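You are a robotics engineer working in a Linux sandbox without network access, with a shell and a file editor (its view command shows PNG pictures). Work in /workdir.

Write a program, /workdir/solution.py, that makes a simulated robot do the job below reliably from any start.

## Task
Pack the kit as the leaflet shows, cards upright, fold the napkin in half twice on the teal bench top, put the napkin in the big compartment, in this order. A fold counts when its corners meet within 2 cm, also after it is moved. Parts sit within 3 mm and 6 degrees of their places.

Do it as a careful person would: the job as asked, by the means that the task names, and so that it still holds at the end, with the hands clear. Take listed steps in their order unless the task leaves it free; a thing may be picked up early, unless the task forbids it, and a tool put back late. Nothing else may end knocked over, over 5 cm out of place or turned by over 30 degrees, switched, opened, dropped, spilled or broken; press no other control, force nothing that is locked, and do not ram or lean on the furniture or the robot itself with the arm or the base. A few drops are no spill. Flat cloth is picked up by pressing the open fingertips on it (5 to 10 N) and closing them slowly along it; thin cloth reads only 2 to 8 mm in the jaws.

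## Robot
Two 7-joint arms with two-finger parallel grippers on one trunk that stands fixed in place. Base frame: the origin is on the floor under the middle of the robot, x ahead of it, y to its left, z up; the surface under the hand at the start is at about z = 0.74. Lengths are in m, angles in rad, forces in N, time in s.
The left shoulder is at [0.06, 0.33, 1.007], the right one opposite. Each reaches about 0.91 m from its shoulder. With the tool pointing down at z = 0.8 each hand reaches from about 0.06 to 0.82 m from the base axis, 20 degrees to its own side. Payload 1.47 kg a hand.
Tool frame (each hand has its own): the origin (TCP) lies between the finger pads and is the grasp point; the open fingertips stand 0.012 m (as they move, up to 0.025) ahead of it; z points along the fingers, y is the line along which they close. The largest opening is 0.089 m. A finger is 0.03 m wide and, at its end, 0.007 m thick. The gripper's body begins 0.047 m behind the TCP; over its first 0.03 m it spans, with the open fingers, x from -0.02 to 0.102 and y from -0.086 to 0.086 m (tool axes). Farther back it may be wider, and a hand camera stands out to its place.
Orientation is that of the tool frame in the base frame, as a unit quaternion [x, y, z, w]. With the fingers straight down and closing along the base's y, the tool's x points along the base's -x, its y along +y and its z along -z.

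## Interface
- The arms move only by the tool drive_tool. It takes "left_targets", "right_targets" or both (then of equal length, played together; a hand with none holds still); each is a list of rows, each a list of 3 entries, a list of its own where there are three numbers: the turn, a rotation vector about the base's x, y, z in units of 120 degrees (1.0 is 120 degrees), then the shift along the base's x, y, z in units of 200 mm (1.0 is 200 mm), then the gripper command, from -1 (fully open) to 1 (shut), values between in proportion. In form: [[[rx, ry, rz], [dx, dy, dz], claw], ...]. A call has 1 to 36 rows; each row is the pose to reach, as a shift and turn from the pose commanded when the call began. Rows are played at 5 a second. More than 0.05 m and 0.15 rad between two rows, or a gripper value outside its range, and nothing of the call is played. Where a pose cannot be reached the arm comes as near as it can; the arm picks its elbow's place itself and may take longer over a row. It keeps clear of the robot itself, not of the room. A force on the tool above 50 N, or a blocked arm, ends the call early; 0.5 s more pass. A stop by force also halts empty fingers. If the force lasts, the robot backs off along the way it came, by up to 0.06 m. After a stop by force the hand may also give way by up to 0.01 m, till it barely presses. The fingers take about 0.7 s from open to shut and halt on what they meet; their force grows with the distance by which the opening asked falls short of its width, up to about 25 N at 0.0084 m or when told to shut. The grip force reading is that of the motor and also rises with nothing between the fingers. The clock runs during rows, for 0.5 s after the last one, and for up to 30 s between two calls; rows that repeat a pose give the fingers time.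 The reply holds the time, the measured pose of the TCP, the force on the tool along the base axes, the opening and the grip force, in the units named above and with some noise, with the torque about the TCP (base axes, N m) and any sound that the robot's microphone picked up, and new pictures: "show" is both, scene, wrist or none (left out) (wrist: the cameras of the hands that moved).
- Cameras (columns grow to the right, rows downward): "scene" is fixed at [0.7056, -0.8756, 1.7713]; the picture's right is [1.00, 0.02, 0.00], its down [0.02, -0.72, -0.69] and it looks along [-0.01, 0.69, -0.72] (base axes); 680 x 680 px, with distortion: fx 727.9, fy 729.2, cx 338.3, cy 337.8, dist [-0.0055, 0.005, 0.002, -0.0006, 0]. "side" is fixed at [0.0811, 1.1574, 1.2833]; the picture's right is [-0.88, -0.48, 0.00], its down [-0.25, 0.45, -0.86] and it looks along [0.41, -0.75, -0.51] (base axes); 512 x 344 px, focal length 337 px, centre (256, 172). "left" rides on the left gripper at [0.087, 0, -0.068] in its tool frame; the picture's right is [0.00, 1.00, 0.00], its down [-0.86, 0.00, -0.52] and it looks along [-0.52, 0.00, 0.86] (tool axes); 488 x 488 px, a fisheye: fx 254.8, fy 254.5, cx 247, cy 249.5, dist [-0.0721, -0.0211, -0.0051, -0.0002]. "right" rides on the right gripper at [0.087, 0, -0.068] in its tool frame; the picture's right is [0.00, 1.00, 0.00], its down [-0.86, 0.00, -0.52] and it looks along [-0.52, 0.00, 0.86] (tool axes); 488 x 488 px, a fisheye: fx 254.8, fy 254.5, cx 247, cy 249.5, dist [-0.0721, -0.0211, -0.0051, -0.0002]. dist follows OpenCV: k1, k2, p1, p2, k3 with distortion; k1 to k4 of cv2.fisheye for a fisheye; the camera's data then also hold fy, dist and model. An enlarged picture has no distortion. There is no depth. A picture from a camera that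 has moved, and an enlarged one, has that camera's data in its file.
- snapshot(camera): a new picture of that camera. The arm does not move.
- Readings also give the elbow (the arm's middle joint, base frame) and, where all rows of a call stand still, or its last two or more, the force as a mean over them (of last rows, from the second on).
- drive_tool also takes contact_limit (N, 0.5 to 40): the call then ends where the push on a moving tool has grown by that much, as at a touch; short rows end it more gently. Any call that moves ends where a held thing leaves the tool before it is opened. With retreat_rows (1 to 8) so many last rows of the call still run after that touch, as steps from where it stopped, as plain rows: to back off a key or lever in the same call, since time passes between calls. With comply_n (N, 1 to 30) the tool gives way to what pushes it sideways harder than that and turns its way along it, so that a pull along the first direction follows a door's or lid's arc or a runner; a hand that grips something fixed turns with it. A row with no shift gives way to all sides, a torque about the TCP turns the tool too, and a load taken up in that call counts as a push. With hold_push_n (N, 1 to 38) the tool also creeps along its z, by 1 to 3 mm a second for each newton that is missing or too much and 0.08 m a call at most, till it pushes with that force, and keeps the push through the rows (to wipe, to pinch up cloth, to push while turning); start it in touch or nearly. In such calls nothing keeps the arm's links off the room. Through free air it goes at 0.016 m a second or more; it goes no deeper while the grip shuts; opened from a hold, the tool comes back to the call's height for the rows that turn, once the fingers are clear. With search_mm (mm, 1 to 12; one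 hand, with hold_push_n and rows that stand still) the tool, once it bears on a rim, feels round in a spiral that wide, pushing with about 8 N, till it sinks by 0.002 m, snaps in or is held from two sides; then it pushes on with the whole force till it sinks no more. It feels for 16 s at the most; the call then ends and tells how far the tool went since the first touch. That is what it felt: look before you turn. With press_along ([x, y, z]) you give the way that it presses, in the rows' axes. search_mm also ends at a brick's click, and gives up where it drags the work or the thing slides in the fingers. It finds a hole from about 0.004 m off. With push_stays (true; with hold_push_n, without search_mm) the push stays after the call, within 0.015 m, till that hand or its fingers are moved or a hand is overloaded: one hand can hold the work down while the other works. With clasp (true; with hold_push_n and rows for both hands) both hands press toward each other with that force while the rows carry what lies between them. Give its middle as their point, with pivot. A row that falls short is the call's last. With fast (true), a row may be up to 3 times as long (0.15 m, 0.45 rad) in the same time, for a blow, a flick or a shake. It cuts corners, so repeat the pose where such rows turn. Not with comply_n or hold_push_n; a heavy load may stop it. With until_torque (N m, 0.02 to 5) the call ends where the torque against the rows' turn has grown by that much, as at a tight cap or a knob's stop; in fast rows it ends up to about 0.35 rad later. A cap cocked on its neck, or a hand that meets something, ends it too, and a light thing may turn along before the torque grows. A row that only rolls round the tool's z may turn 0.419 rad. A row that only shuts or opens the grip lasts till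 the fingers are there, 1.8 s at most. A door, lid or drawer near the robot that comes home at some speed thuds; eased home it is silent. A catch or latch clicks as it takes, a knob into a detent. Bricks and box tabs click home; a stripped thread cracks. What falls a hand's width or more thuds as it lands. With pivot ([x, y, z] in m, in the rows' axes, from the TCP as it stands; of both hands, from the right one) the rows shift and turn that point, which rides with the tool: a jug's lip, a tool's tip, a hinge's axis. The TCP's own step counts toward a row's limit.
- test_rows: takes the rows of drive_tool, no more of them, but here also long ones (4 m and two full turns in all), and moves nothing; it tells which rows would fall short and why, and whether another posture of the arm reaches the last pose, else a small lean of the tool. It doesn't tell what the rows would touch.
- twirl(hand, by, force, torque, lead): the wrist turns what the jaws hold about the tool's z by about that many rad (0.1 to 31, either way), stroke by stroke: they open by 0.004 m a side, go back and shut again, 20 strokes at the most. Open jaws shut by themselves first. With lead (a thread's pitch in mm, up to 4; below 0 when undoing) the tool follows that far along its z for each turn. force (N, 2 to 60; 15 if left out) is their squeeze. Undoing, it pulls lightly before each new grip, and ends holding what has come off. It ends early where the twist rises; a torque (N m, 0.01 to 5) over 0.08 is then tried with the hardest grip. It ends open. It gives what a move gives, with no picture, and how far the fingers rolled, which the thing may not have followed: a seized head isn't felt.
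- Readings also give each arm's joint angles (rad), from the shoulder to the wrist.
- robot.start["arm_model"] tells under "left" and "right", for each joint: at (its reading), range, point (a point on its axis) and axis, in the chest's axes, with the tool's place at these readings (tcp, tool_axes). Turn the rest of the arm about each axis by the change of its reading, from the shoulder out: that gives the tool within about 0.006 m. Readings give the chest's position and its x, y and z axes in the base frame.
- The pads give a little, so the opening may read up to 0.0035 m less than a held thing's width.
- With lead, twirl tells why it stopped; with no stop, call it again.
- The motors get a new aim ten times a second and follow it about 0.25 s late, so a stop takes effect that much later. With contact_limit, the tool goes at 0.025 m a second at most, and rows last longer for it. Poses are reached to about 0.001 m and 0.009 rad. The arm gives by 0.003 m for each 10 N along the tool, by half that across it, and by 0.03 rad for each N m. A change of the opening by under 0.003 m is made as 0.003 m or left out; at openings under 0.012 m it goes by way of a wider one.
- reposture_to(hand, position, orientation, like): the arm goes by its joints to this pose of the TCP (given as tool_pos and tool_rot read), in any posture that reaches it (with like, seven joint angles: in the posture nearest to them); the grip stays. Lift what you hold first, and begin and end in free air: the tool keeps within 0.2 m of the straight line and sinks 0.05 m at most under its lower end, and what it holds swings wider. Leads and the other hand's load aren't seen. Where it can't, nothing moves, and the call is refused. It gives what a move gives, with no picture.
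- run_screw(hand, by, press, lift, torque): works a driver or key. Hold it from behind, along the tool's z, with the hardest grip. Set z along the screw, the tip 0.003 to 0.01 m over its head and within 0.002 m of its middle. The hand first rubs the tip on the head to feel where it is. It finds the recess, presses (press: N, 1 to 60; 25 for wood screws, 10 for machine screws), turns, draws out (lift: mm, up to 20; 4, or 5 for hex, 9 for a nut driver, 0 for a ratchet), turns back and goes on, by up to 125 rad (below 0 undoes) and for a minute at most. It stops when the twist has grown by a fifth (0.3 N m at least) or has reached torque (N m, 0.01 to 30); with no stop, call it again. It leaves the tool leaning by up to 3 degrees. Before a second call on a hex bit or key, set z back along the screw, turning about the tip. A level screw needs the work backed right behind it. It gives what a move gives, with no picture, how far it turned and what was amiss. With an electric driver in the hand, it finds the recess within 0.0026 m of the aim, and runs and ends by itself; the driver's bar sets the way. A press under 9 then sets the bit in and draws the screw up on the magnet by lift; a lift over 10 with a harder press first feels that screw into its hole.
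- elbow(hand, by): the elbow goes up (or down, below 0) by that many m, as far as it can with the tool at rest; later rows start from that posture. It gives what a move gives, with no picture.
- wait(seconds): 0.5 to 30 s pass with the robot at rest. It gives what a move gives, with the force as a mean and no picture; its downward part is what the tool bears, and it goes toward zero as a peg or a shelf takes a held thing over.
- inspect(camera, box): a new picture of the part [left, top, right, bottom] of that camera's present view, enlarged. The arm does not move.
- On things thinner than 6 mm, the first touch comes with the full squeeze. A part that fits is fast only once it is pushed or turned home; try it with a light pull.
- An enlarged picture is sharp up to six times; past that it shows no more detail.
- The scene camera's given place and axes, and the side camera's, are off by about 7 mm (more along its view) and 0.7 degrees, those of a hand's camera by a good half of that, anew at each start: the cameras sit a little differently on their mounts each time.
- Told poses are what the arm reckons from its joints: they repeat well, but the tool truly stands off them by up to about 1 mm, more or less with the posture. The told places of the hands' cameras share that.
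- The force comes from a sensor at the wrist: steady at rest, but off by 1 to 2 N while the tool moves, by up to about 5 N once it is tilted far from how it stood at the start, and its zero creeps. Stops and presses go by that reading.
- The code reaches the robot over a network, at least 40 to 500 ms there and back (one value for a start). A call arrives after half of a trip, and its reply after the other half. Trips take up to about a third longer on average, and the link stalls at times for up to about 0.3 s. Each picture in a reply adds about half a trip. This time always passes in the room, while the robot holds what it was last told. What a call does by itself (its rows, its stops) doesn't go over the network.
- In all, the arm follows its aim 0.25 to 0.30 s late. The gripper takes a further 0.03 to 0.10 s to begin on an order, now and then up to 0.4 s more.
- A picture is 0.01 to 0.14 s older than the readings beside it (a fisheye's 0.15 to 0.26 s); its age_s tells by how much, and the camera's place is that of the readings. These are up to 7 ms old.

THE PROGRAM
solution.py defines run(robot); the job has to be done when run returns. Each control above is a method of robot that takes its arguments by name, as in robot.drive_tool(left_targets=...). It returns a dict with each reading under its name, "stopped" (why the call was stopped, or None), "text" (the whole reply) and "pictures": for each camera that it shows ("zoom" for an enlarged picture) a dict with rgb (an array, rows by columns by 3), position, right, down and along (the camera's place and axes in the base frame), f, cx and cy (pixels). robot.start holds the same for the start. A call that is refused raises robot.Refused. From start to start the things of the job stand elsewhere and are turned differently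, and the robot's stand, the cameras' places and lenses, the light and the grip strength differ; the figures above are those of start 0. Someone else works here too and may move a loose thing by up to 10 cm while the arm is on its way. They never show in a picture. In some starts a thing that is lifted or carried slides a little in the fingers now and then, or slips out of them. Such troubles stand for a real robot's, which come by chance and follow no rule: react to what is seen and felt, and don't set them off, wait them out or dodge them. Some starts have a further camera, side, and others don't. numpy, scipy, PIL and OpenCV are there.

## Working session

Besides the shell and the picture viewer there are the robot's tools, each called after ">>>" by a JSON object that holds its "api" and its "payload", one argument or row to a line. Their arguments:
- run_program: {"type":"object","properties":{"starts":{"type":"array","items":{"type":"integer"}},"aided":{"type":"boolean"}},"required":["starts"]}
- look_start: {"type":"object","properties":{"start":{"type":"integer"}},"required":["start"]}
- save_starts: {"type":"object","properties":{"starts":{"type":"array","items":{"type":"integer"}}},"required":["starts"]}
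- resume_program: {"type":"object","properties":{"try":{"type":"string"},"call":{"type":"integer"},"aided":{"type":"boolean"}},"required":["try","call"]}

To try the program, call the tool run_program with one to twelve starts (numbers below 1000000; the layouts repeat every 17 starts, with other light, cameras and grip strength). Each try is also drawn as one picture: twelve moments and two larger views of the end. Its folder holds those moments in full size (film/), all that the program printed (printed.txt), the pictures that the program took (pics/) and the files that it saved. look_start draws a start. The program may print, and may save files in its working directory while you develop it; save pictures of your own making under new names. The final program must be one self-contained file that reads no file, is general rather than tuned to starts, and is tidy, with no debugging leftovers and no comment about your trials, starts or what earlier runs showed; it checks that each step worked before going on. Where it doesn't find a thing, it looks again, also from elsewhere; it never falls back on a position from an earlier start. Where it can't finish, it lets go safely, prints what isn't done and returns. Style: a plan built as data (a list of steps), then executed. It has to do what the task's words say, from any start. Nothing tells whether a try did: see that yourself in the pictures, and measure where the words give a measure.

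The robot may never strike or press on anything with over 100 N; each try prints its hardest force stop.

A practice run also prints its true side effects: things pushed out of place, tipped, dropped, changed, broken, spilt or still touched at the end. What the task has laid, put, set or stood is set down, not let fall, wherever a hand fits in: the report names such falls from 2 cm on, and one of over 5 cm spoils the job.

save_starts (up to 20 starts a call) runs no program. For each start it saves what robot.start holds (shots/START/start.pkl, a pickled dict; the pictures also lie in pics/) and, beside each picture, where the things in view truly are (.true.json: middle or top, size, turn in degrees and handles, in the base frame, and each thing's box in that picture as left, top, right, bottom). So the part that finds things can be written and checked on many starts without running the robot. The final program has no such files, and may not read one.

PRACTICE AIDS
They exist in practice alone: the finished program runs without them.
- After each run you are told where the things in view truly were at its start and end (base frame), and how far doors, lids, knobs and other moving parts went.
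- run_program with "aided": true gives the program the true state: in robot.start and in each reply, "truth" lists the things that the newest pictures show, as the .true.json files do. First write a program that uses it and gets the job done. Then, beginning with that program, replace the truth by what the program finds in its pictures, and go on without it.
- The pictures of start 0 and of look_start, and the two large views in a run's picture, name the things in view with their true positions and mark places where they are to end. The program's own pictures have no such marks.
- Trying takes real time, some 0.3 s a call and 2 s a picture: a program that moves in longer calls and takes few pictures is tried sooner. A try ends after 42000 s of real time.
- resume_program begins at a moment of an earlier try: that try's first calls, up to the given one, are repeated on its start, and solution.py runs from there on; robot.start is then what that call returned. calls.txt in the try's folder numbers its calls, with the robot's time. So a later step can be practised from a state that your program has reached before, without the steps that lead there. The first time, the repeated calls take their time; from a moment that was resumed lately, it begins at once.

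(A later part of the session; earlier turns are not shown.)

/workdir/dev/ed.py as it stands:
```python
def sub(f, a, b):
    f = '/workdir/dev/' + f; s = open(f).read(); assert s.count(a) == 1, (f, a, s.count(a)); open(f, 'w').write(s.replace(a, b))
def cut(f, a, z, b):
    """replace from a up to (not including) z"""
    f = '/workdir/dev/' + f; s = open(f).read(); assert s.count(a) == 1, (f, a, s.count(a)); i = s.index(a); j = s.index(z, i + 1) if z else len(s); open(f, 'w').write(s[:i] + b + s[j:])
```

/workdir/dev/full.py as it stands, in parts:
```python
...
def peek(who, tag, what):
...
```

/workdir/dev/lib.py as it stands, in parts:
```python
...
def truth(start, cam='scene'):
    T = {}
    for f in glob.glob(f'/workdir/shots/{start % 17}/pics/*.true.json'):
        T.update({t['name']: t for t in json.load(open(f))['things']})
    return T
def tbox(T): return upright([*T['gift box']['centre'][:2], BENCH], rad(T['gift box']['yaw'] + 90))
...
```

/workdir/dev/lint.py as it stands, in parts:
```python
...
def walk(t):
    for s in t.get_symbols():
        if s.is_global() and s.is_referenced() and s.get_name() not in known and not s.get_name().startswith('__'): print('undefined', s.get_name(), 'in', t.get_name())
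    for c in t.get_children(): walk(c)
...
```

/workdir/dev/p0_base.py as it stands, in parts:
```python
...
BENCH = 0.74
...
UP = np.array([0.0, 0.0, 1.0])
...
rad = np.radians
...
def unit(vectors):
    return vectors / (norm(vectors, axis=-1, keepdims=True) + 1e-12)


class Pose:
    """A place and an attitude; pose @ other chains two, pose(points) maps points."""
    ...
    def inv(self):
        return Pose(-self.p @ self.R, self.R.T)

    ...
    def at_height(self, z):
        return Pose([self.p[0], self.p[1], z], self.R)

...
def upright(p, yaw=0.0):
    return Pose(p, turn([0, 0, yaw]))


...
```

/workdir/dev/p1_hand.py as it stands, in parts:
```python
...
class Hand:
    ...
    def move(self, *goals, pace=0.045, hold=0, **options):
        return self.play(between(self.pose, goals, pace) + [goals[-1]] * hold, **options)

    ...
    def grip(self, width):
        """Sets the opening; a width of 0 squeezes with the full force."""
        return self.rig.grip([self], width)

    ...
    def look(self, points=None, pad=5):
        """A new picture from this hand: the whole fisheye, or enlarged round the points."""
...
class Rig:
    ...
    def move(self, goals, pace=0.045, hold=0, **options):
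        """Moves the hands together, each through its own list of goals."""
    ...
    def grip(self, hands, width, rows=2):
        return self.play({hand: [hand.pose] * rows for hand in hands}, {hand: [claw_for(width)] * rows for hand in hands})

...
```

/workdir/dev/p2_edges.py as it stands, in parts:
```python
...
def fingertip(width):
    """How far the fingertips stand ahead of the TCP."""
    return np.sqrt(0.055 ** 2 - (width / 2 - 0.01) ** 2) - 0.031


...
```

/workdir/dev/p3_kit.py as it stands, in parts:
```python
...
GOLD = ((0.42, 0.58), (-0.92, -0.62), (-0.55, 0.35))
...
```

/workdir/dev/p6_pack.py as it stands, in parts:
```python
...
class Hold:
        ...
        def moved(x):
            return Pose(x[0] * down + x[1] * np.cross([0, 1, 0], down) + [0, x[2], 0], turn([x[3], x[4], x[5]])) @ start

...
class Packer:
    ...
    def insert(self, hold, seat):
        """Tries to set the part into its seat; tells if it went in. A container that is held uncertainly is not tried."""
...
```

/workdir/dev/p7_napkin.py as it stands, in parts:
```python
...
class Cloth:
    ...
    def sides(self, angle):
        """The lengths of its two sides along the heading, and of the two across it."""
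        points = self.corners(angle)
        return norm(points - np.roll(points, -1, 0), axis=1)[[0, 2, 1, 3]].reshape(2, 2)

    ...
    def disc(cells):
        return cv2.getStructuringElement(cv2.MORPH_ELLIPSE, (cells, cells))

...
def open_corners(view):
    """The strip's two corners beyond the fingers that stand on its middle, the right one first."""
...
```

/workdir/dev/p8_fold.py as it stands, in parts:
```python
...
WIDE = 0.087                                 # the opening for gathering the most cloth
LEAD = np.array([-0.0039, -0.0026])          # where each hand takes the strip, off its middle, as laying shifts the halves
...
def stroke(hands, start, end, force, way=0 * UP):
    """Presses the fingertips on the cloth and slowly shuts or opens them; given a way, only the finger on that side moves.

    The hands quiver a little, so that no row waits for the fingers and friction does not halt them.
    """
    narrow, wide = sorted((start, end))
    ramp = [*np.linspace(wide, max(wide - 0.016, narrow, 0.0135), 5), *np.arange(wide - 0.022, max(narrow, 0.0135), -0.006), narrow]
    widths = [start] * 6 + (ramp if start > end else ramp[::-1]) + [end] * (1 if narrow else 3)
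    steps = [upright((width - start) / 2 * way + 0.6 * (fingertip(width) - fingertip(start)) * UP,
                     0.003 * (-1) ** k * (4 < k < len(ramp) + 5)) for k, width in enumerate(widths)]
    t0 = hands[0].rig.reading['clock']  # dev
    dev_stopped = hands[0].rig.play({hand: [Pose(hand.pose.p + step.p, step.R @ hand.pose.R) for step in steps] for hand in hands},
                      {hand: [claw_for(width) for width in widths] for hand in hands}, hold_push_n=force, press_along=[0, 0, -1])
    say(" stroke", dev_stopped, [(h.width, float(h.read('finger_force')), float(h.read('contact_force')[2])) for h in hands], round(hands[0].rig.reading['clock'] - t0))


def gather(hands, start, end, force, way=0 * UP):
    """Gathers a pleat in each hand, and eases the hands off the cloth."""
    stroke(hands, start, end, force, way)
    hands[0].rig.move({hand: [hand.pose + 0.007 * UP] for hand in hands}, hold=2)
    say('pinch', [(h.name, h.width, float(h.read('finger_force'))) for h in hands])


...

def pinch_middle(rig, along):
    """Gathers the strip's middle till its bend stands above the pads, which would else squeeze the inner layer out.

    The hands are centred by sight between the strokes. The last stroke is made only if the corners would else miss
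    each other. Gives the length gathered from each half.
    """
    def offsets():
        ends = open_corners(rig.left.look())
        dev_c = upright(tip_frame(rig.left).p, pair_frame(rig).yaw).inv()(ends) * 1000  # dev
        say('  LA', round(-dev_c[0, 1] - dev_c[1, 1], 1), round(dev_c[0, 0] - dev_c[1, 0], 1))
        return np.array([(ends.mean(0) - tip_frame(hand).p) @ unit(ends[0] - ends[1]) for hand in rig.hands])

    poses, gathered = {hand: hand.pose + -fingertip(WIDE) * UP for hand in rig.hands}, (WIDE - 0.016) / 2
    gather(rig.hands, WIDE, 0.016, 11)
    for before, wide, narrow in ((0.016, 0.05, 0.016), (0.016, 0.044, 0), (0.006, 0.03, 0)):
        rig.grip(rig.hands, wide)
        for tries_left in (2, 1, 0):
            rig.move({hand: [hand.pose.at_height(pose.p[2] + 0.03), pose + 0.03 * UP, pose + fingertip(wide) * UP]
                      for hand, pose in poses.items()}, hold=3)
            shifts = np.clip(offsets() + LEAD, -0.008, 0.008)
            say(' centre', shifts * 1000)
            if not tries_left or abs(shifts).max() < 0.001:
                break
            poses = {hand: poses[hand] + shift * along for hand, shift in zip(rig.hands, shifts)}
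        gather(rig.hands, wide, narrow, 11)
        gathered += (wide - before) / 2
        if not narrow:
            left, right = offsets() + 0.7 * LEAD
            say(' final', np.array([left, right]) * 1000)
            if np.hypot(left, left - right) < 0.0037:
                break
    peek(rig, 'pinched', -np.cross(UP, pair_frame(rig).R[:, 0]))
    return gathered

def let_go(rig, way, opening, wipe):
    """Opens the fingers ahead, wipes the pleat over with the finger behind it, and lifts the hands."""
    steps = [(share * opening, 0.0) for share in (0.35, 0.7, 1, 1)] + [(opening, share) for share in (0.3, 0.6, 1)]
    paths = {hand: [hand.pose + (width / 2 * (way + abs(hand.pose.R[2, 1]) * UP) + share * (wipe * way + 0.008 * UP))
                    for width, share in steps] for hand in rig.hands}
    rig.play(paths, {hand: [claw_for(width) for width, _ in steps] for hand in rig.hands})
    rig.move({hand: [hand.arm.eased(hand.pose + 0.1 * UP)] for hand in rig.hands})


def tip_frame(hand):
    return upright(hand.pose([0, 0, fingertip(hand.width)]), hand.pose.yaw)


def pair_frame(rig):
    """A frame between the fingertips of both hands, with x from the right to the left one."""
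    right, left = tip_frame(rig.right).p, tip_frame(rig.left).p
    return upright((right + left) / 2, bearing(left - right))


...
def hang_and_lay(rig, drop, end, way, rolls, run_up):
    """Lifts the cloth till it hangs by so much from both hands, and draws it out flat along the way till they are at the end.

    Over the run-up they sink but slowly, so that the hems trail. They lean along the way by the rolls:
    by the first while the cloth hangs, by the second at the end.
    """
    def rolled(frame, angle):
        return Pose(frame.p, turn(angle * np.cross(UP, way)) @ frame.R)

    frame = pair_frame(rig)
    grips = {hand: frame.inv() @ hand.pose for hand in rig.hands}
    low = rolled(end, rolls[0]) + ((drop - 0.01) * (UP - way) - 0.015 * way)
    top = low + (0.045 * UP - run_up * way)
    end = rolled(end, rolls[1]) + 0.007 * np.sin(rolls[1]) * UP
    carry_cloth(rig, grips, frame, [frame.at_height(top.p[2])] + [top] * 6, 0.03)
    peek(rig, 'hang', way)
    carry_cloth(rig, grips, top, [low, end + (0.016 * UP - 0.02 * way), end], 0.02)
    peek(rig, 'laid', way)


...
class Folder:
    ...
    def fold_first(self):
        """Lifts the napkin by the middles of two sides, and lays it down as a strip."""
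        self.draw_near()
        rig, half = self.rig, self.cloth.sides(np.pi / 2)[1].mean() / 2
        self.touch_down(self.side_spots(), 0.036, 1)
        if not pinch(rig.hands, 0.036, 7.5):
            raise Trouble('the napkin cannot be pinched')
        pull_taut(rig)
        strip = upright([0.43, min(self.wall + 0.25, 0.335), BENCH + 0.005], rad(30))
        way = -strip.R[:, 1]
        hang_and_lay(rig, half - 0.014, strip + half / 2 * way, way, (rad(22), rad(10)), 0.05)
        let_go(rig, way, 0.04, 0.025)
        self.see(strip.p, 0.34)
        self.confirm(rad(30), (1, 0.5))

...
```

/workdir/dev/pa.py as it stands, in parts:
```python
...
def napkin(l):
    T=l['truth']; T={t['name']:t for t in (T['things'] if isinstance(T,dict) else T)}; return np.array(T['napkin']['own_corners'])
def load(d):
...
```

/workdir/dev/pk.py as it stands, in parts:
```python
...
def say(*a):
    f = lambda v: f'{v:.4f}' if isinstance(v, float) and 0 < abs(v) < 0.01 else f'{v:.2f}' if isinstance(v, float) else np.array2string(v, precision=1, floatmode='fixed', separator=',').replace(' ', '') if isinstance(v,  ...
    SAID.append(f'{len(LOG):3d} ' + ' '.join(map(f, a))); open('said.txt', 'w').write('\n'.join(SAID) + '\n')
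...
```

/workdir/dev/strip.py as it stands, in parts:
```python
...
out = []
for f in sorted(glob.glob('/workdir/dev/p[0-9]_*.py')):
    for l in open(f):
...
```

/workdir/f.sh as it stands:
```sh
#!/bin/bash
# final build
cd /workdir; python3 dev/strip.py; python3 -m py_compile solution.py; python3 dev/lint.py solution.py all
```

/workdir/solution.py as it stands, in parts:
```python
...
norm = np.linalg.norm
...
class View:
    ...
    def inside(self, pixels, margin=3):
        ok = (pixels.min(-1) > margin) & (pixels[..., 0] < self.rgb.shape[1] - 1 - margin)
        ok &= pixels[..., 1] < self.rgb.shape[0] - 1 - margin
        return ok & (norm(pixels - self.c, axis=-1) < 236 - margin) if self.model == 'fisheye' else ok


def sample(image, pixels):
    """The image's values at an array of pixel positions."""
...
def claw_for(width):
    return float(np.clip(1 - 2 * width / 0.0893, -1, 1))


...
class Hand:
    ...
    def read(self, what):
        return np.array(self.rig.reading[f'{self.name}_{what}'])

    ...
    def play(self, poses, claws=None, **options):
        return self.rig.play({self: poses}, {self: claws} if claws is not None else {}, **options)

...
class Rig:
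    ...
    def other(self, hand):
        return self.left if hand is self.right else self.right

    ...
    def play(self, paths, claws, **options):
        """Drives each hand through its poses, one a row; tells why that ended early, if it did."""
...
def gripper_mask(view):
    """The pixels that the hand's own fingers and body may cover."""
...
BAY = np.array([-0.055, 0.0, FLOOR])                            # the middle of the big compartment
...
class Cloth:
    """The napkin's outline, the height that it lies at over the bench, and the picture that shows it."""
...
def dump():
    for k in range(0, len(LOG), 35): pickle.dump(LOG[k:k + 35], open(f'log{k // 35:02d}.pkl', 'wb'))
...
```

View /tmp/m1.png

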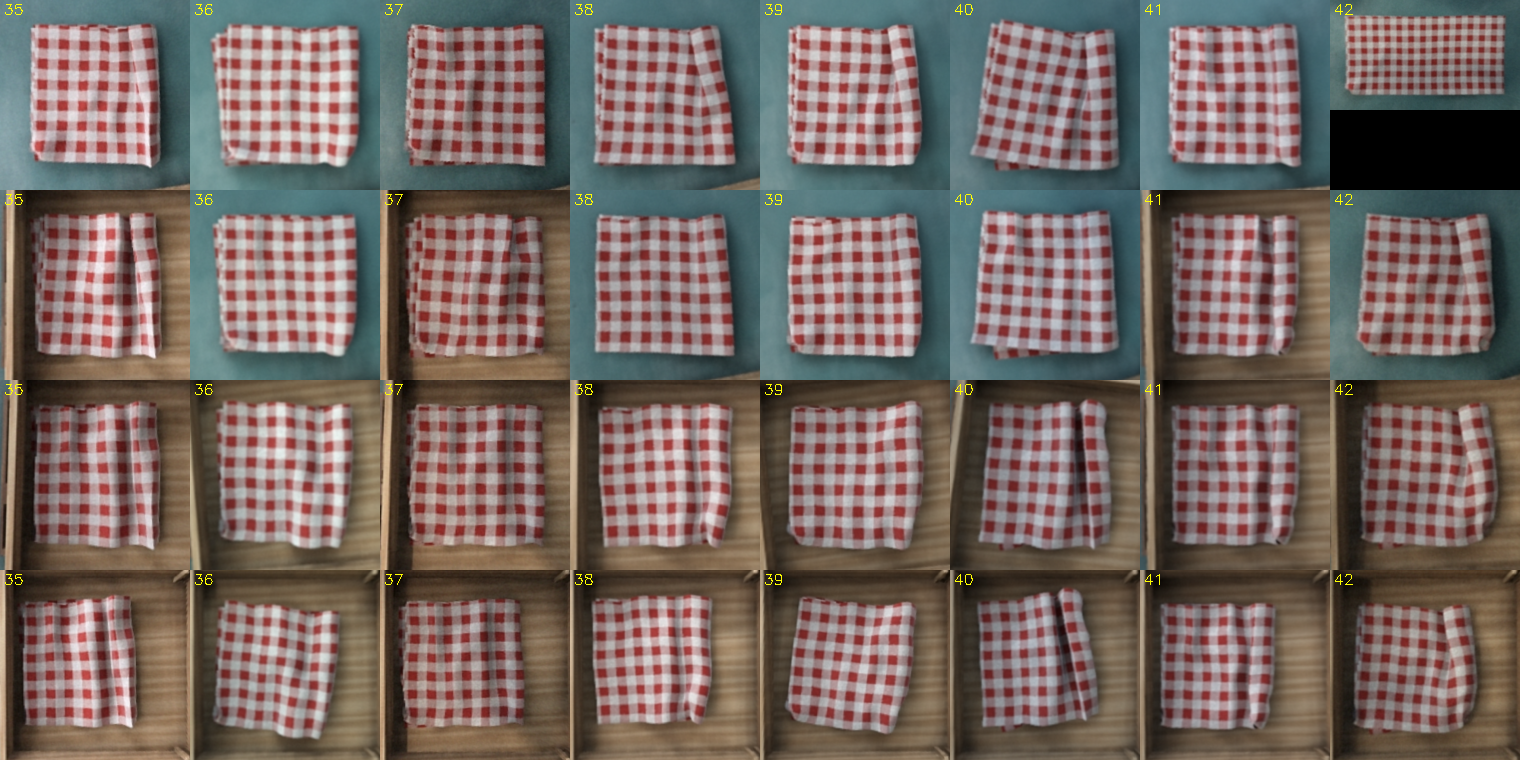

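```bash
cd /workdir && cat > /tmp/t.py <<'E'
import sys; sys.path.insert(0,'/workdir/dev')
from pa import *
for d in sys.argv[1:]:
  L = sum((pickle.load(open(f, 'rb')) for f in sorted(glob.glob(f'runs/{d}/log*.pkl'))), [])
  for k,l in enumerate(L):
    if k<15 or 'truth' not in l: continue
    T=l['truth']; T={t['name']:t for t in (T['things'] if isinstance(T,dict) else T)}
    c=napkin(l); f=upright(l['tcp'][0],Pose(*l['tcp']).yaw).inv()(c)*1000
    print(k,l['tag'],round(l['clock']),T.get('gift box',{}).get('centre'),(np.array([f[0,1]-f[3,1],f[2,1]-f[1,1]]).round() if l['tag']=='offsets' else ''))
E
python3 /tmp/t.py 098_start36; sed -n '/find the napkin/,/put the napkin/p' runs/098_start36/said.txt | grep -v -e " lies" -e LA -e centre | cut -c1-150; head -3 runs/098_start36/calls.txt | cut -c1-300
```

```text
16 touch_down 97 [0.568, 0.052, 0.758] 
17 see 110 [0.568, 0.052, 0.758] 
19 touch_down 134 [0.568, 0.052, 0.758] 
20 see 177 [0.572, 0.047, 0.758] 
22 touch_down 200 [0.572, 0.047, 0.758] 
23 offsets 212 [0.572, 0.047, 0.758] [-2.  6.]
24 offsets 214 [0.572, 0.047, 0.758] [-2.  6.]
25 offsets 223 [0.572, 0.047, 0.758] [2. 9.]
26 offsets 226 [0.572, 0.047, 0.758] [2. 9.]
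27 offsets 228 [0.572, 0.047, 0.758] [2. 9.]
28 offsets 234 [0.572, 0.047, 0.758] [ 8. 11.]
29 offsets 238 [0.572, 0.047, 0.758] [ 9. 11.]
30 offsets 240 [0.572, 0.047, 0.758] [ 9. 11.]
31 offsets 245 [0.572, 0.047, 0.758] [13. 15.]
32 see 283 [0.572, 0.047, 0.758] 
34 touch_down 292 [0.572, 0.047, 0.758] 
35 see 314 [0.572, 0.047, 0.758] 
37 spot_box 321 [0.572, 0.047, 0.758] 
38 touch_down 347 [0.572, 0.047, 0.758] 
39 see 412 [0.572, 0.047, 0.758] 
41 confirm_stowed 412 [0.572, 0.047, 0.758] 
 14 == find the napkin 73
 16 seen open [[391,543],[490,254],[783,348],[680,645]]
 16 == fold the napkin once 90
 17  arrived [np.float64(0.1)]
 19 seen open [[273,513],[296,201],[604,225],[576,537]]
 20  arrived [np.float64(0.5), np.float64(0.4)]
 20  stroke None [(0.0021, 28.4, 7.2), (0.0024, 28.2, 7.7)] 4
 20 pinch [('left', 0.0021, 28.1), ('right', 0.0021, 28.2)]
 20 taut 0.28 2.97
 20 HANG fwd [-20.0,-6.0,-2.0,-9.0] len [148.0,146.0,148.0,144.0] z 178
 20 hang STRIP lower-top A [-8,4] B [-9,-2]
 20 laid STRIP lower-top A [-7,-2] B [-7,-3]
 22 seen STRIP lower-top A [-7,0] B [-6,-3]
 22 excess [0.6,1.8,-0.1,-9.8]
 22 == fold the napkin again 177
 23  arrived [np.float64(0.6), np.float64(0.7)]
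 23  stroke None [(0.0156, 1.3, 8.7), (0.0147, 0.8, 11.5)] 5
 23 pinch [('left', 0.0153, 0.0), ('right', 0.0144, 0.2)]
 25  stroke None [(0.0147, 1.9, 6.7), (0.0159, 1.4, 10.6)] 4
 25 pinch [('left', 0.0156, 0.1), ('right', 0.0156, 0.4)]
 28  stroke None [(0.0033, 24.9, 8.8), (0.0027, 25.3, 10.7)] 5
 28 pinch [('left', 0.0033, 24.4), ('right', 0.0027, 25.0)]
 29  final [2.9,0.2]
 31  stroke None [(0.0051, 2.9, 11.0), (0.0027, 28.2, 10.7)] 4
 31 pinch [('left', 0.0027, 28.1), ('right', 0.0027, 28.0)]
 32  final [3.4,0.2]
 32 pinched SQUARE along [15,-177,-165] across [-5,-10,-4] MAX 192 0.33 245
 32 HANG fwd [-10.0,-3.0,6.0,12.0] len [70.0,93.0,104.0,88.0] z 127
 32 hang SQUARE along [23,34,18] across [-11,-15,-7] MAX 40 0.09 250
 32 laid SQUARE along [17,25,8] across [-9,-13,-4] MAX 28 0.21 254
 32  UNWIND left True [-134.0,-28.0,117.0,88.0,15.0,108.0,70.0] [-2.0,16.0,-1.0,89.0,-1.0,105.0,87.0]
 34 seen SQUARE along [15,22,5] across [-11,-17,-5] MAX 27 0.26 283
 34 == tighten the second fold 283
 34 short 20.33
 34 aside 2.39
 35  arrived [np.float64(0.8)]
 35  stroke None [(0.0021, 27.9, 3.8)] 4
 35 pinch [('left', 0.0021, 27.7)]
 35  stroke None [(0.0255, 0.1, 4.1)] 4
 37 seen SQUARE along [5,12,-4] across [-5,-10,2] MAX 19 0.25 314
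 37 short 10.00
 37 aside 2.61
 37 == find the box again 314
 38  spot 0.76 [5.4,-5.3,0.0]
 38 == put the napkin in the big compartment 321
1 3.8 s reposture_to
2 7.5 s reposture_to
3 8.4 s drive_tool
```

```bash
cd /workdir && cat > /tmp/e.py <<'E'
import sys; sys.path.insert(0,'/workdir/dev')
from ed import *
cut('p8_fold.py','def pinch_middle','def let_go','''def pinch_middle(rig, along):
    """Gathers the strip's middle till its bend stands above the pads, which would else squeeze the inner layer out.

    Between the strokes the hands are centred between the corners by sight. Gives the length gathered from each half.
    """
    narrow, openings = 0.016, (WIDE, 0.05, 0.044)
    poses = {hand: hand.pose + -fingertip(WIDE) * UP for hand in rig.hands}
    for first, second in zip(openings, openings[1:]):
        gather(rig.hands, first, narrow, 11)
        rig.grip(rig.hands, second)
        for tries_left in (2, 1, 0):
            rig.move({hand: [hand.pose.at_height(pose.p[2] + 0.03), pose + 0.03 * UP, pose + fingertip(second) * UP]
                      for hand, pose in poses.items()}, hold=3)
            ends = open_corners(rig.left.look())
            shifts = LEAD + [(ends.mean(0) - tip_frame(hand).p) @ unit(ends[0] - ends[1]) for hand in rig.hands]
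            say(' centre', shifts * 1000)
            if not tries_left or abs(shifts).max() < 0.001:
                break
            poses = {hand: poses[hand] + shift * along for hand, shift in zip(rig.hands, shifts.clip(-0.008, 0.008))}
    gather(rig.hands, openings[-1], 0, 11)
    peek(rig, 'pinched', -np.cross(UP, pair_frame(rig).R[:, 0]))
    return sum(opening - narrow for opening in openings) / 2


''')
sub('p8_fold.py',"""        strip = upright([0.43, min(self.wall + 0.25, 0.335), BENCH + 0.005], rad(30))
""","""        corner = self.packer.box([-0.18, 0.118, 0])
        ahead = min(0.43, corner[0] + 0.01) if corner[1] > 0.11 else 0.43      # the right hand stays clear of the box
        strip = upright([ahead, min(self.wall + 0.25, 0.335), BENCH + 0.005], rad(30))
""")
E
python3 /tmp/e.py; python3 - <<'E'
import sys; sys.path.insert(0,'/workdir/dev')
from lib import *
print([(k,tbox(truth(k))([-0.18,0.118,0])[:2].round(3).tolist()) for k in range(17)])
E
./f.sh; awk 'length>120 {print FILENAME":"FNR": "$0}' dev/p[0-9]_*.py | grep -v -e "say(" -e "# dev" | sed 's/dev\///'
```

```text
[(0, [0.464, 0.179]), (1, [0.432, 0.12]), (2, [0.392, 0.176]), (3, [0.328, 0.036]), (4, [0.451, -0.043]), (5, [0.383, 0.06]), (6, [0.399, 0.054]), (7, [0.441, 0.091]), (8, [0.458, 0.045]), (9, [0.45, 0.069]), (10, [0.405, 0.096]), (11, [0.386, -0.04]), (12, [0.449, 0.061]), (13, [0.368, 0.085]), (14, [0.42, 0.066]), (15, [0.436, 0.059]), (16, [0.45, -0.004])]
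unused: []
long lines: []
p1_hand.py:187:         return self.play({hand: [hand.pose] * rows for hand in hands}, {hand: [claw_for(width)] * rows for hand in hands})
p2_edges.py:118:             change = -np.linalg.solve(J.T @ (J * w[:, None]) + np.diag(spread ** -2), J.T @ (w * miss) + x / spread ** 2)
p3_kit.py:49:             rows += [edge([x, y - length / 2 + 0.002, LEDGE], [x, y + length / 2 - 0.002, LEDGE], [out, 0, 0], 1, 0.003),
p3_kit.py:74:         rows += [edge([0.015, s * (half + 0.007), tip - 0.014], [0.015, s * (half + 0.007), tip - 0.001], [0, s, 0], 1, 0.0006),
p4_parts.py:29:     """A container, given in mm by its profile (r, z), the heights of its label's edges and its stripes (from, to, colour)."""
p4_parts.py:52:         """The ways to hold it as it lies: by its belly at any slant that keeps it off the palm, or also at or by its ends."""
p4_parts.py:71:         below, above = (np.array([1e3, *slopes, -1e3])[np.searchsorted(self.z, levels + step)] for step in (-1e-6, 1e-6))
p4_parts.py:115:                     rows.append(edge(centre - reach, centre + reach, unit(one + other), step=np.clip(norm(reach) / 15, 0.0003, 0.004)))
p4_parts.py:128:         Round('garlic bulb', 0, [(15, 0), (18, 5.5), (19.3, 9), (19.5, 19.5), (17, 27.5), (10, 36), (4, 42), (3, 52)], [],
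p4_parts.py:133:               [(0, 29, AMBER), (29, 55, LABEL), (55, 90, AMBER)], {0.088: 0}, [(0.105, GOLD, [0.018]), (0.072, AMBER, [0.034])]),
p4_parts.py:151:         nearer = [other.pose(other.cloud) for other in others if norm(other.pose.p - view.eye.p) < norm(pose.p - view.eye.p)]
p4_parts.py:175:     """Finds the parts by their colours first, then by their outlines, also as fallen ones if asked. Gives those not found."""
p4_parts.py:185:                     pose, met = locate(part, nearest(spot), spot.at_height(room.ground(spot.p)) @ rest, (0.005, 0.003, 0.002))
p5_plan.py:16: HAND_LUMPS = MM * np.array([[[-23, 0, -77], [23, 50, -47]], [[-31, 0, -110], [31, 56, -77]], [[-40, 0, -300], [40, 60, -110]],
p5_plan.py:43:         hull = pose(np.where(corners([0, 0, 0], [1, 1, 1])[:, None], high, low * [1, 0, 1] - high * [0, 1, 0]).reshape(-1, 3))
p6_pack.py:25:             self.pose = view.tcp.inv() @ locate(part, [view], place, (0.002, 0.001, 0.0007), lean=0.01 * bool(part.rest))[0]
p6_pack.py:142:         """Looks over the bench till every part still to be packed is found; anew, from all places and for fallen ones too."""
p6_pack.py:201:         aside = norm(points[:, :2] - start.p[:2] - shares[:, None] * way, axis=1) - norm(hold.part.cloud[:, :2], axis=1).max()
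p6_pack.py:202:         foot = max(BENCH + 0.06, points[aside < 0.03, 2].max(initial=0) + 0.02, points[aside < 0.15, 2].max(initial=0) - 0.025)
p6_pack.py:204:         stations = hand.route(goal @ hold.pose.inv(), foot + hand.pose.p[2] - hold.place.p[2] if start.stands else CRUISE)
p6_pack.py:226:         """Presses a card's edge on the box's near wall, which sets it level in the fingers and tells how low it hangs."""
p6_pack.py:259:         """Tries to set the part into its seat; tells if it went in. A container that is held uncertainly is not tried."""
p6_pack.py:326:             ways = [(extra + 15 * abs(skew), goal, skew) for skew in rad([0, 20, -20, 38, -38]) for extra, goal in goals]
p7_napkin.py:76:         red = seen & (cv2.dilate(inside, np.ones((7, 7))) < cv2.dilate(inside, np.ones((15, 15)))) & (tone[..., 0] > 0.7)
p7_napkin.py:94:     cloth = (plain & (tone[..., 0] > 0.6 * white)).astype(np.uint8) & cv2.dilate(check, disc(45)) & cv2.dilate(red, disc(33))
p8_fold.py:6: LEAD = np.array([-0.0039, -0.0026])          # where each hand takes the strip, off its middle, as laying shifts the halves
p8_fold.py:12:     """Presses the fingertips on the cloth and slowly shuts or opens them; given a way, only the finger on that side moves.
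p8_fold.py:17:     ramp = [*np.linspace(wide, max(wide - 0.016, narrow, 0.0135), 5), *np.arange(wide - 0.022, max(narrow, 0.0135), -0.006), narrow]
p8_fold.py:22:     dev_stopped = hands[0].rig.play({hand: [Pose(hand.pose.p + step.p, step.R @ hand.pose.R) for step in steps] for hand in hands},
p8_fold.py:23:                       {hand: [claw_for(width) for width in widths] for hand in hands}, hold_push_n=force, press_along=[0, 0, -1])
p8_fold.py:42:     """Takes a pleat of a single layer in each hand, pressing harder till none comes up empty; gives the force it took."""
p8_fold.py:115:     """Lifts the cloth till it hangs by so much from both hands, and draws it out flat along the way till they are at the end.
p8_fold.py:163:                 if view.inside(pixels, 12).all() and not sample(cv2.dilate(gripper_mask(view), np.ones((9, 9))), pixels).any():
p8_fold.py:173:         """Brings each hand's open fingertips just over its spot (point, yaw, tilt), unless the napkin has been moved."""
p8_fold.py:189:         """Presses the left hand's open fingertips on a point of the cloth, and slides it along from one frame to another."""
p8_fold.py:285:         poses = {hand: hand.pose + ((0.078 - WIDE) / 2 * way + (fingertip(0.078) - fingertip(WIDE)) * UP) for hand in rig.hands}
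p8_fold.py:294:         landing = [box @ Pose([x, 0, FLOOR + z], turn([0, rad(lean), 0]) @ turn([0, 0, np.pi / 2])) for x, z, lean in LANDING]
p8_fold.py:320:         if abs(box.inv()(self.cloth.outline) - BAY)[:, :2].max() > 0.115 or self.cloth.sides(box.yaw).min() < 0.3 * self.size:
```

```bash
cd /workdir && cp solution.py /tmp/before.py && mkdir -p bak/pre_wrap && cp dev/p[0-9]_*.py bak/pre_wrap/ && cat > /tmp/e.py <<'E'
import sys, glob, re; sys.path.insert(0,'/workdir/dev')
from ed import *
for f,a,b in [
('p4_parts.py',"A container, given in mm by its profile (r, z), the heights of its label's edges and its stripes (from, to, colour).","A container, given in mm by its profile (r, z), its label's edges and its stripes (from, to, colour)."),
('p4_parts.py',"by its belly at any slant that keeps it off the palm, or also at or by its ends.","by its belly at any slant that clears the palm, or at or by its ends."),
('p4_parts.py',"Finds the parts by their colours first, then by their outlines, also as fallen ones if asked. Gives those not found.","Finds the parts by colour, then by outline, also as fallen ones if asked. Gives those not found."),
('p6_pack.py',"Looks over the bench till every part still to be packed is found; anew, from all places and for fallen ones too.","Looks over the bench till every unpacked part is found; anew, from all places and for fallen ones too."),
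('p6_pack.py',"Presses a card's edge on the box's near wall, which sets it level in the fingers and tells how low it hangs.","Presses a card's edge on the box's near wall, to level it in the fingers and tell how low it hangs."),
('p6_pack.py',"Tries to set the part into its seat; tells if it went in. A container that is held uncertainly is not tried.","Tries to seat the part, unless it is a container that is held uncertainly; tells if it went in."),
('p8_fold.py',"# where each hand takes the strip, off its middle, as laying shifts the halves","# each hand's offset from the strip's middle, as laying shifts the halves"),
('p8_fold.py',"Presses the fingertips on the cloth and slowly shuts or opens them; given a way, only the finger on that side moves.","Presses the fingertips on the cloth and slowly shuts or opens them; given a way, only that side's finger moves."),
('p8_fold.py',"Takes a pleat of a single layer in each hand, pressing harder till none comes up empty; gives the force it took.","Takes a pleat of one layer in each hand, pressing harder till none comes up empty; gives the force it took."),
('p8_fold.py',"Lifts the cloth till it hangs by so much from both hands, and draws it out flat along the way till they are at the end.","Lifts the cloth till it hangs by so much from both hands, and draws it out flat along the way to the end."),
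('p8_fold.py',"Over the run-up they sink","Over the run-up the hands sink"),
('p8_fold.py',"Brings each hand's open fingertips just over its spot (point, yaw, tilt), unless the napkin has been moved.","Brings each hand's open fingertips just over its spot (point, yaw, tilt), unless the napkin has moved."),
('p8_fold.py',"Presses the left hand's open fingertips on a point of the cloth, and slides it along from one frame to another.","Presses the left hand's open fingertips on a point of the cloth, and slides it from one frame to another."),
('p8_fold.py',"""    t0 = hands[0].rig.reading['clock']  # dev
    dev_stopped = hands[0].rig.play({hand: [Pose(hand.pose.p + step.p, step.R @ hand.pose.R) for step in steps] for hand in hands},
                      {hand: [claw_for(width) for width in widths] for hand in hands}, hold_push_n=force, press_along=[0, 0, -1])
""","""    paths = {hand: [Pose(hand.pose.p + step.p, step.R @ hand.pose.R) for step in steps] for hand in hands}
    claws = {hand: [claw_for(width) for width in widths] for hand in hands}
    t0 = hands[0].rig.reading['clock']  # dev
    dev_stopped = hands[0].rig.play(paths, claws, hold_push_n=force, press_along=[0, 0, -1])
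"""),
('p7_napkin.py',"""        red = seen & (cv2.dilate(inside, np.ones((7, 7))) < cv2.dilate(inside, np.ones((15, 15)))) & (tone[..., 0] > 0.7)
""","""        outside = cv2.dilate(inside, np.ones((7, 7))) < cv2.dilate(inside, np.ones((15, 15)))
        red = seen & outside & (tone[..., 0] > 0.7)
"""),
('p7_napkin.py',"""    cloth = (plain & (tone[..., 0] > 0.6 * white)).astype(np.uint8) & cv2.dilate(check, disc(45)) & cv2.dilate(red, disc(33))
""","""    near = cv2.dilate(check, disc(45)) & cv2.dilate(red, disc(33))
    cloth = near & (plain & (tone[..., 0] > 0.6 * white)).astype(np.uint8)
"""),
('p8_fold.py',"""                if view.inside(pixels, 12).all() and not sample(cv2.dilate(gripper_mask(view), np.ones((9, 9))), pixels).any():
""","""                hidden = sample(cv2.dilate(gripper_mask(view), np.ones((9, 9))), pixels)
                if view.inside(pixels, 12).all() and not hidden.any():
"""),
('p8_fold.py',"""        if abs(box.inv()(self.cloth.outline) - BAY)[:, :2].max() > 0.115 or self.cloth.sides(box.yaw).min() < 0.3 * self.size:
""","""        reach = abs(box.inv()(self.cloth.outline) - BAY)[:, :2].max()
        if reach > 0.115 or self.cloth.sides(box.yaw).min() < 0.3 * self.size:
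"""),
('p6_pack.py',"""        aside = norm(points[:, :2] - start.p[:2] - shares[:, None] * way, axis=1) - norm(hold.part.cloud[:, :2], axis=1).max()
""","""        radius = norm(hold.part.cloud[:, :2], axis=1).max()
        aside = norm(points[:, :2] - start.p[:2] - shares[:, None] * way, axis=1) - radius
""")]: sub(f,a,b)
def wrapline(l):
    stack=[]; C=[]
    for i,ch in enumerate(l[:121]):
        if ch in '([{': stack.append(i)
        elif ch in ')]}': stack.pop()
        elif ch==' ' and stack:
            if l.startswith(' for ',i): C.append((len(stack)-0.5,-i,stack[-1]))
            elif l[i-1]==',' and not re.search(r' for [\w, ]*$',l[:i]): C.append((len(stack),-i,stack[-1]))
    C=[c for c in C if c[2]+len(l)+c[1]<=120]
    _,i,o=min(C); return l[:-i]+'\n'+' '*(o+1)+l[-i+1:]
for f in sorted(glob.glob('/workdir/dev/p[0-9]_*.py')):
    out=[]
    for l in open(f).read().split('\n'):
        if len(l)>120 and 'say(' not in l and '# dev' not in l: l=wrapline(l); print(l)
        out.append(l)
    open(f,'w').write('\n'.join(out))
E
python3 /tmp/e.py; ./f.sh; awk 'length>120' solution.py; python3 - <<'E'
import ast,difflib
def u(f):
    t=ast.parse(open(f).read())
    for n in ast.walk(t):
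        if isinstance(n,(ast.FunctionDef,ast.ClassDef,ast.Module)) and ast.get_docstring(n): n.body[0].value.value=''
    return ast.unparse(t).split('\n')
print(sum(l[0] in '+-' for l in difflib.unified_diff(u('/tmp/before.py'),u('/workdir/solution.py'),n=0)))
E
sed -n 16,19p dev/p5_plan.py; wc -l solution.py
```

```text
        return self.play({hand: [hand.pose] * rows for hand in hands},
                         {hand: [claw_for(width)] * rows for hand in hands})
            change = -np.linalg.solve(J.T @ (J * w[:, None]) + np.diag(spread ** -2),
                                      J.T @ (w * miss) + x / spread ** 2)
            rows += [edge([x, y - length / 2 + 0.002, LEDGE], [x, y + length / 2 - 0.002, LEDGE], [out, 0, 0], 1,
                          0.003),
        rows += [edge([0.015, s * (half + 0.007), tip - 0.014], [0.015, s * (half + 0.007), tip - 0.001], [0, s, 0], 1,
                      0.0006),
        below, above = (np.array([1e3, *slopes, -1e3])[np.searchsorted(self.z, levels + step)]
                        for step in (-1e-6, 1e-6))
                    rows.append(edge(centre - reach, centre + reach, unit(one + other),
                                     step=np.clip(norm(reach) / 15, 0.0003, 0.004)))
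        Round('garlic bulb', 0, [(15, 0), (18, 5.5), (19.3, 9), (19.5, 19.5), (17, 27.5), (10, 36), (4, 42), (3, 52)],
              [],
              [(0, 29, AMBER), (29, 55, LABEL), (55, 90, AMBER)], {0.088: 0}, [(0.105, GOLD, [0.018]),
                                                                               (0.072, AMBER, [0.034])]),
        nearer = [other.pose(other.cloud)
                  for other in others if norm(other.pose.p - view.eye.p) < norm(pose.p - view.eye.p)]
                    pose, met = locate(part, nearest(spot), spot.at_height(room.ground(spot.p)) @ rest,
                                       (0.005, 0.003, 0.002))
HAND_LUMPS = MM * np.array([[[-23, 0, -77], [23, 50, -47]], [[-31, 0, -110], [31, 56, -77]],
                            [[-40, 0, -300], [40, 60, -110]],
        hull = pose(np.where(corners([0, 0, 0], [1, 1, 1])[:, None], high,
                             low * [1, 0, 1] - high * [0, 1, 0]).reshape(-1, 3))
            self.pose = view.tcp.inv() @ locate(part, [view], place, (0.002, 0.001, 0.0007),
                                                lean=0.01 * bool(part.rest))[0]
        foot = max(BENCH + 0.06, points[aside < 0.03, 2].max(initial=0) + 0.02,
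                   points[aside < 0.15, 2].max(initial=0) - 0.025)
        stations = hand.route(goal @ hold.pose.inv(),
                              foot + hand.pose.p[2] - hold.place.p[2] if start.stands else CRUISE)
            ways = [(extra + 15 * abs(skew), goal, skew) for skew in rad([0, 20, -20, 38, -38])
                    for extra, goal in goals]
    ramp = [*np.linspace(wide, max(wide - 0.016, narrow, 0.0135), 5),
            *np.arange(wide - 0.022, max(narrow, 0.0135), -0.006), narrow]
        poses = {hand: hand.pose + ((0.078 - WIDE) / 2 * way + (fingertip(0.078) - fingertip(WIDE)) * UP)
                 for hand in rig.hands}
        landing = [box @ Pose([x, 0, FLOOR + z], turn([0, rad(lean), 0]) @ turn([0, 0, np.pi / 2]))
                   for x, z, lean in LANDING]
unused: []
long lines: []
21
HAND_LUMPS = MM * np.array([[[-23, 0, -77], [23, 50, -47]], [[-31, 0, -110], [31, 56, -77]],
                            [[-40, 0, -300], [40, 60, -110]],
                            [[-56, 0, -132], [0, 16, -85]], [[0, 0, -125], [108, 18, -50]]])

1878 solution.py
```

```bash
cd /workdir && cp solution.py /tmp/before.py && cat > /tmp/e.py <<'E'
import sys; sys.path.insert(0,'/workdir/dev')
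from ed import *
sub('p3_kit.py',"LEDGE], [out, 0, 0], 1,\n                          0.003),","LEDGE],\n                          [out, 0, 0], 1, 0.003),")
sub('p3_kit.py',"tip - 0.001], [0, s, 0], 1,\n                      0.0006),","tip - 0.001],\n                      [0, s, 0], 1, 0.0006),")
sub('p4_parts.py',"(3, 52)],\n              [],\n              ","(3, 52)],\n              [], ")
sub('p4_parts.py',"{0.088: 0}, [(0.105, GOLD, [0.018]),\n"+" "*79,"{0.088: 0},\n              [(0.105, GOLD, [0.018]), ")
sub('p4_parts.py',"[other.pose(other.cloud)\n                  for other in others if","[other.pose(other.cloud) for other in others\n                  if")
sub('p5_plan.py',"[40, 60, -110]],\n                            [[-56, 0, -132], [0, 16, -85]], ","[40, 60, -110]], [[-56, 0, -132], [0, 16, -85]],\n                            ")
sub('p5_plan.py',"[:, None], high,\n                             low","[:, None],\n                             high, low")
E
python3 /tmp/e.py; ./f.sh; awk 'length>120' solution.py; python3 -c "
import ast; print(ast.dump(ast.parse(open('/tmp/before.py').read()))==ast.dump(ast.parse(open('solution.py').read())))"; cp solution.py bak/final_099.py
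```

```text
unused: []
long lines: []
True
```

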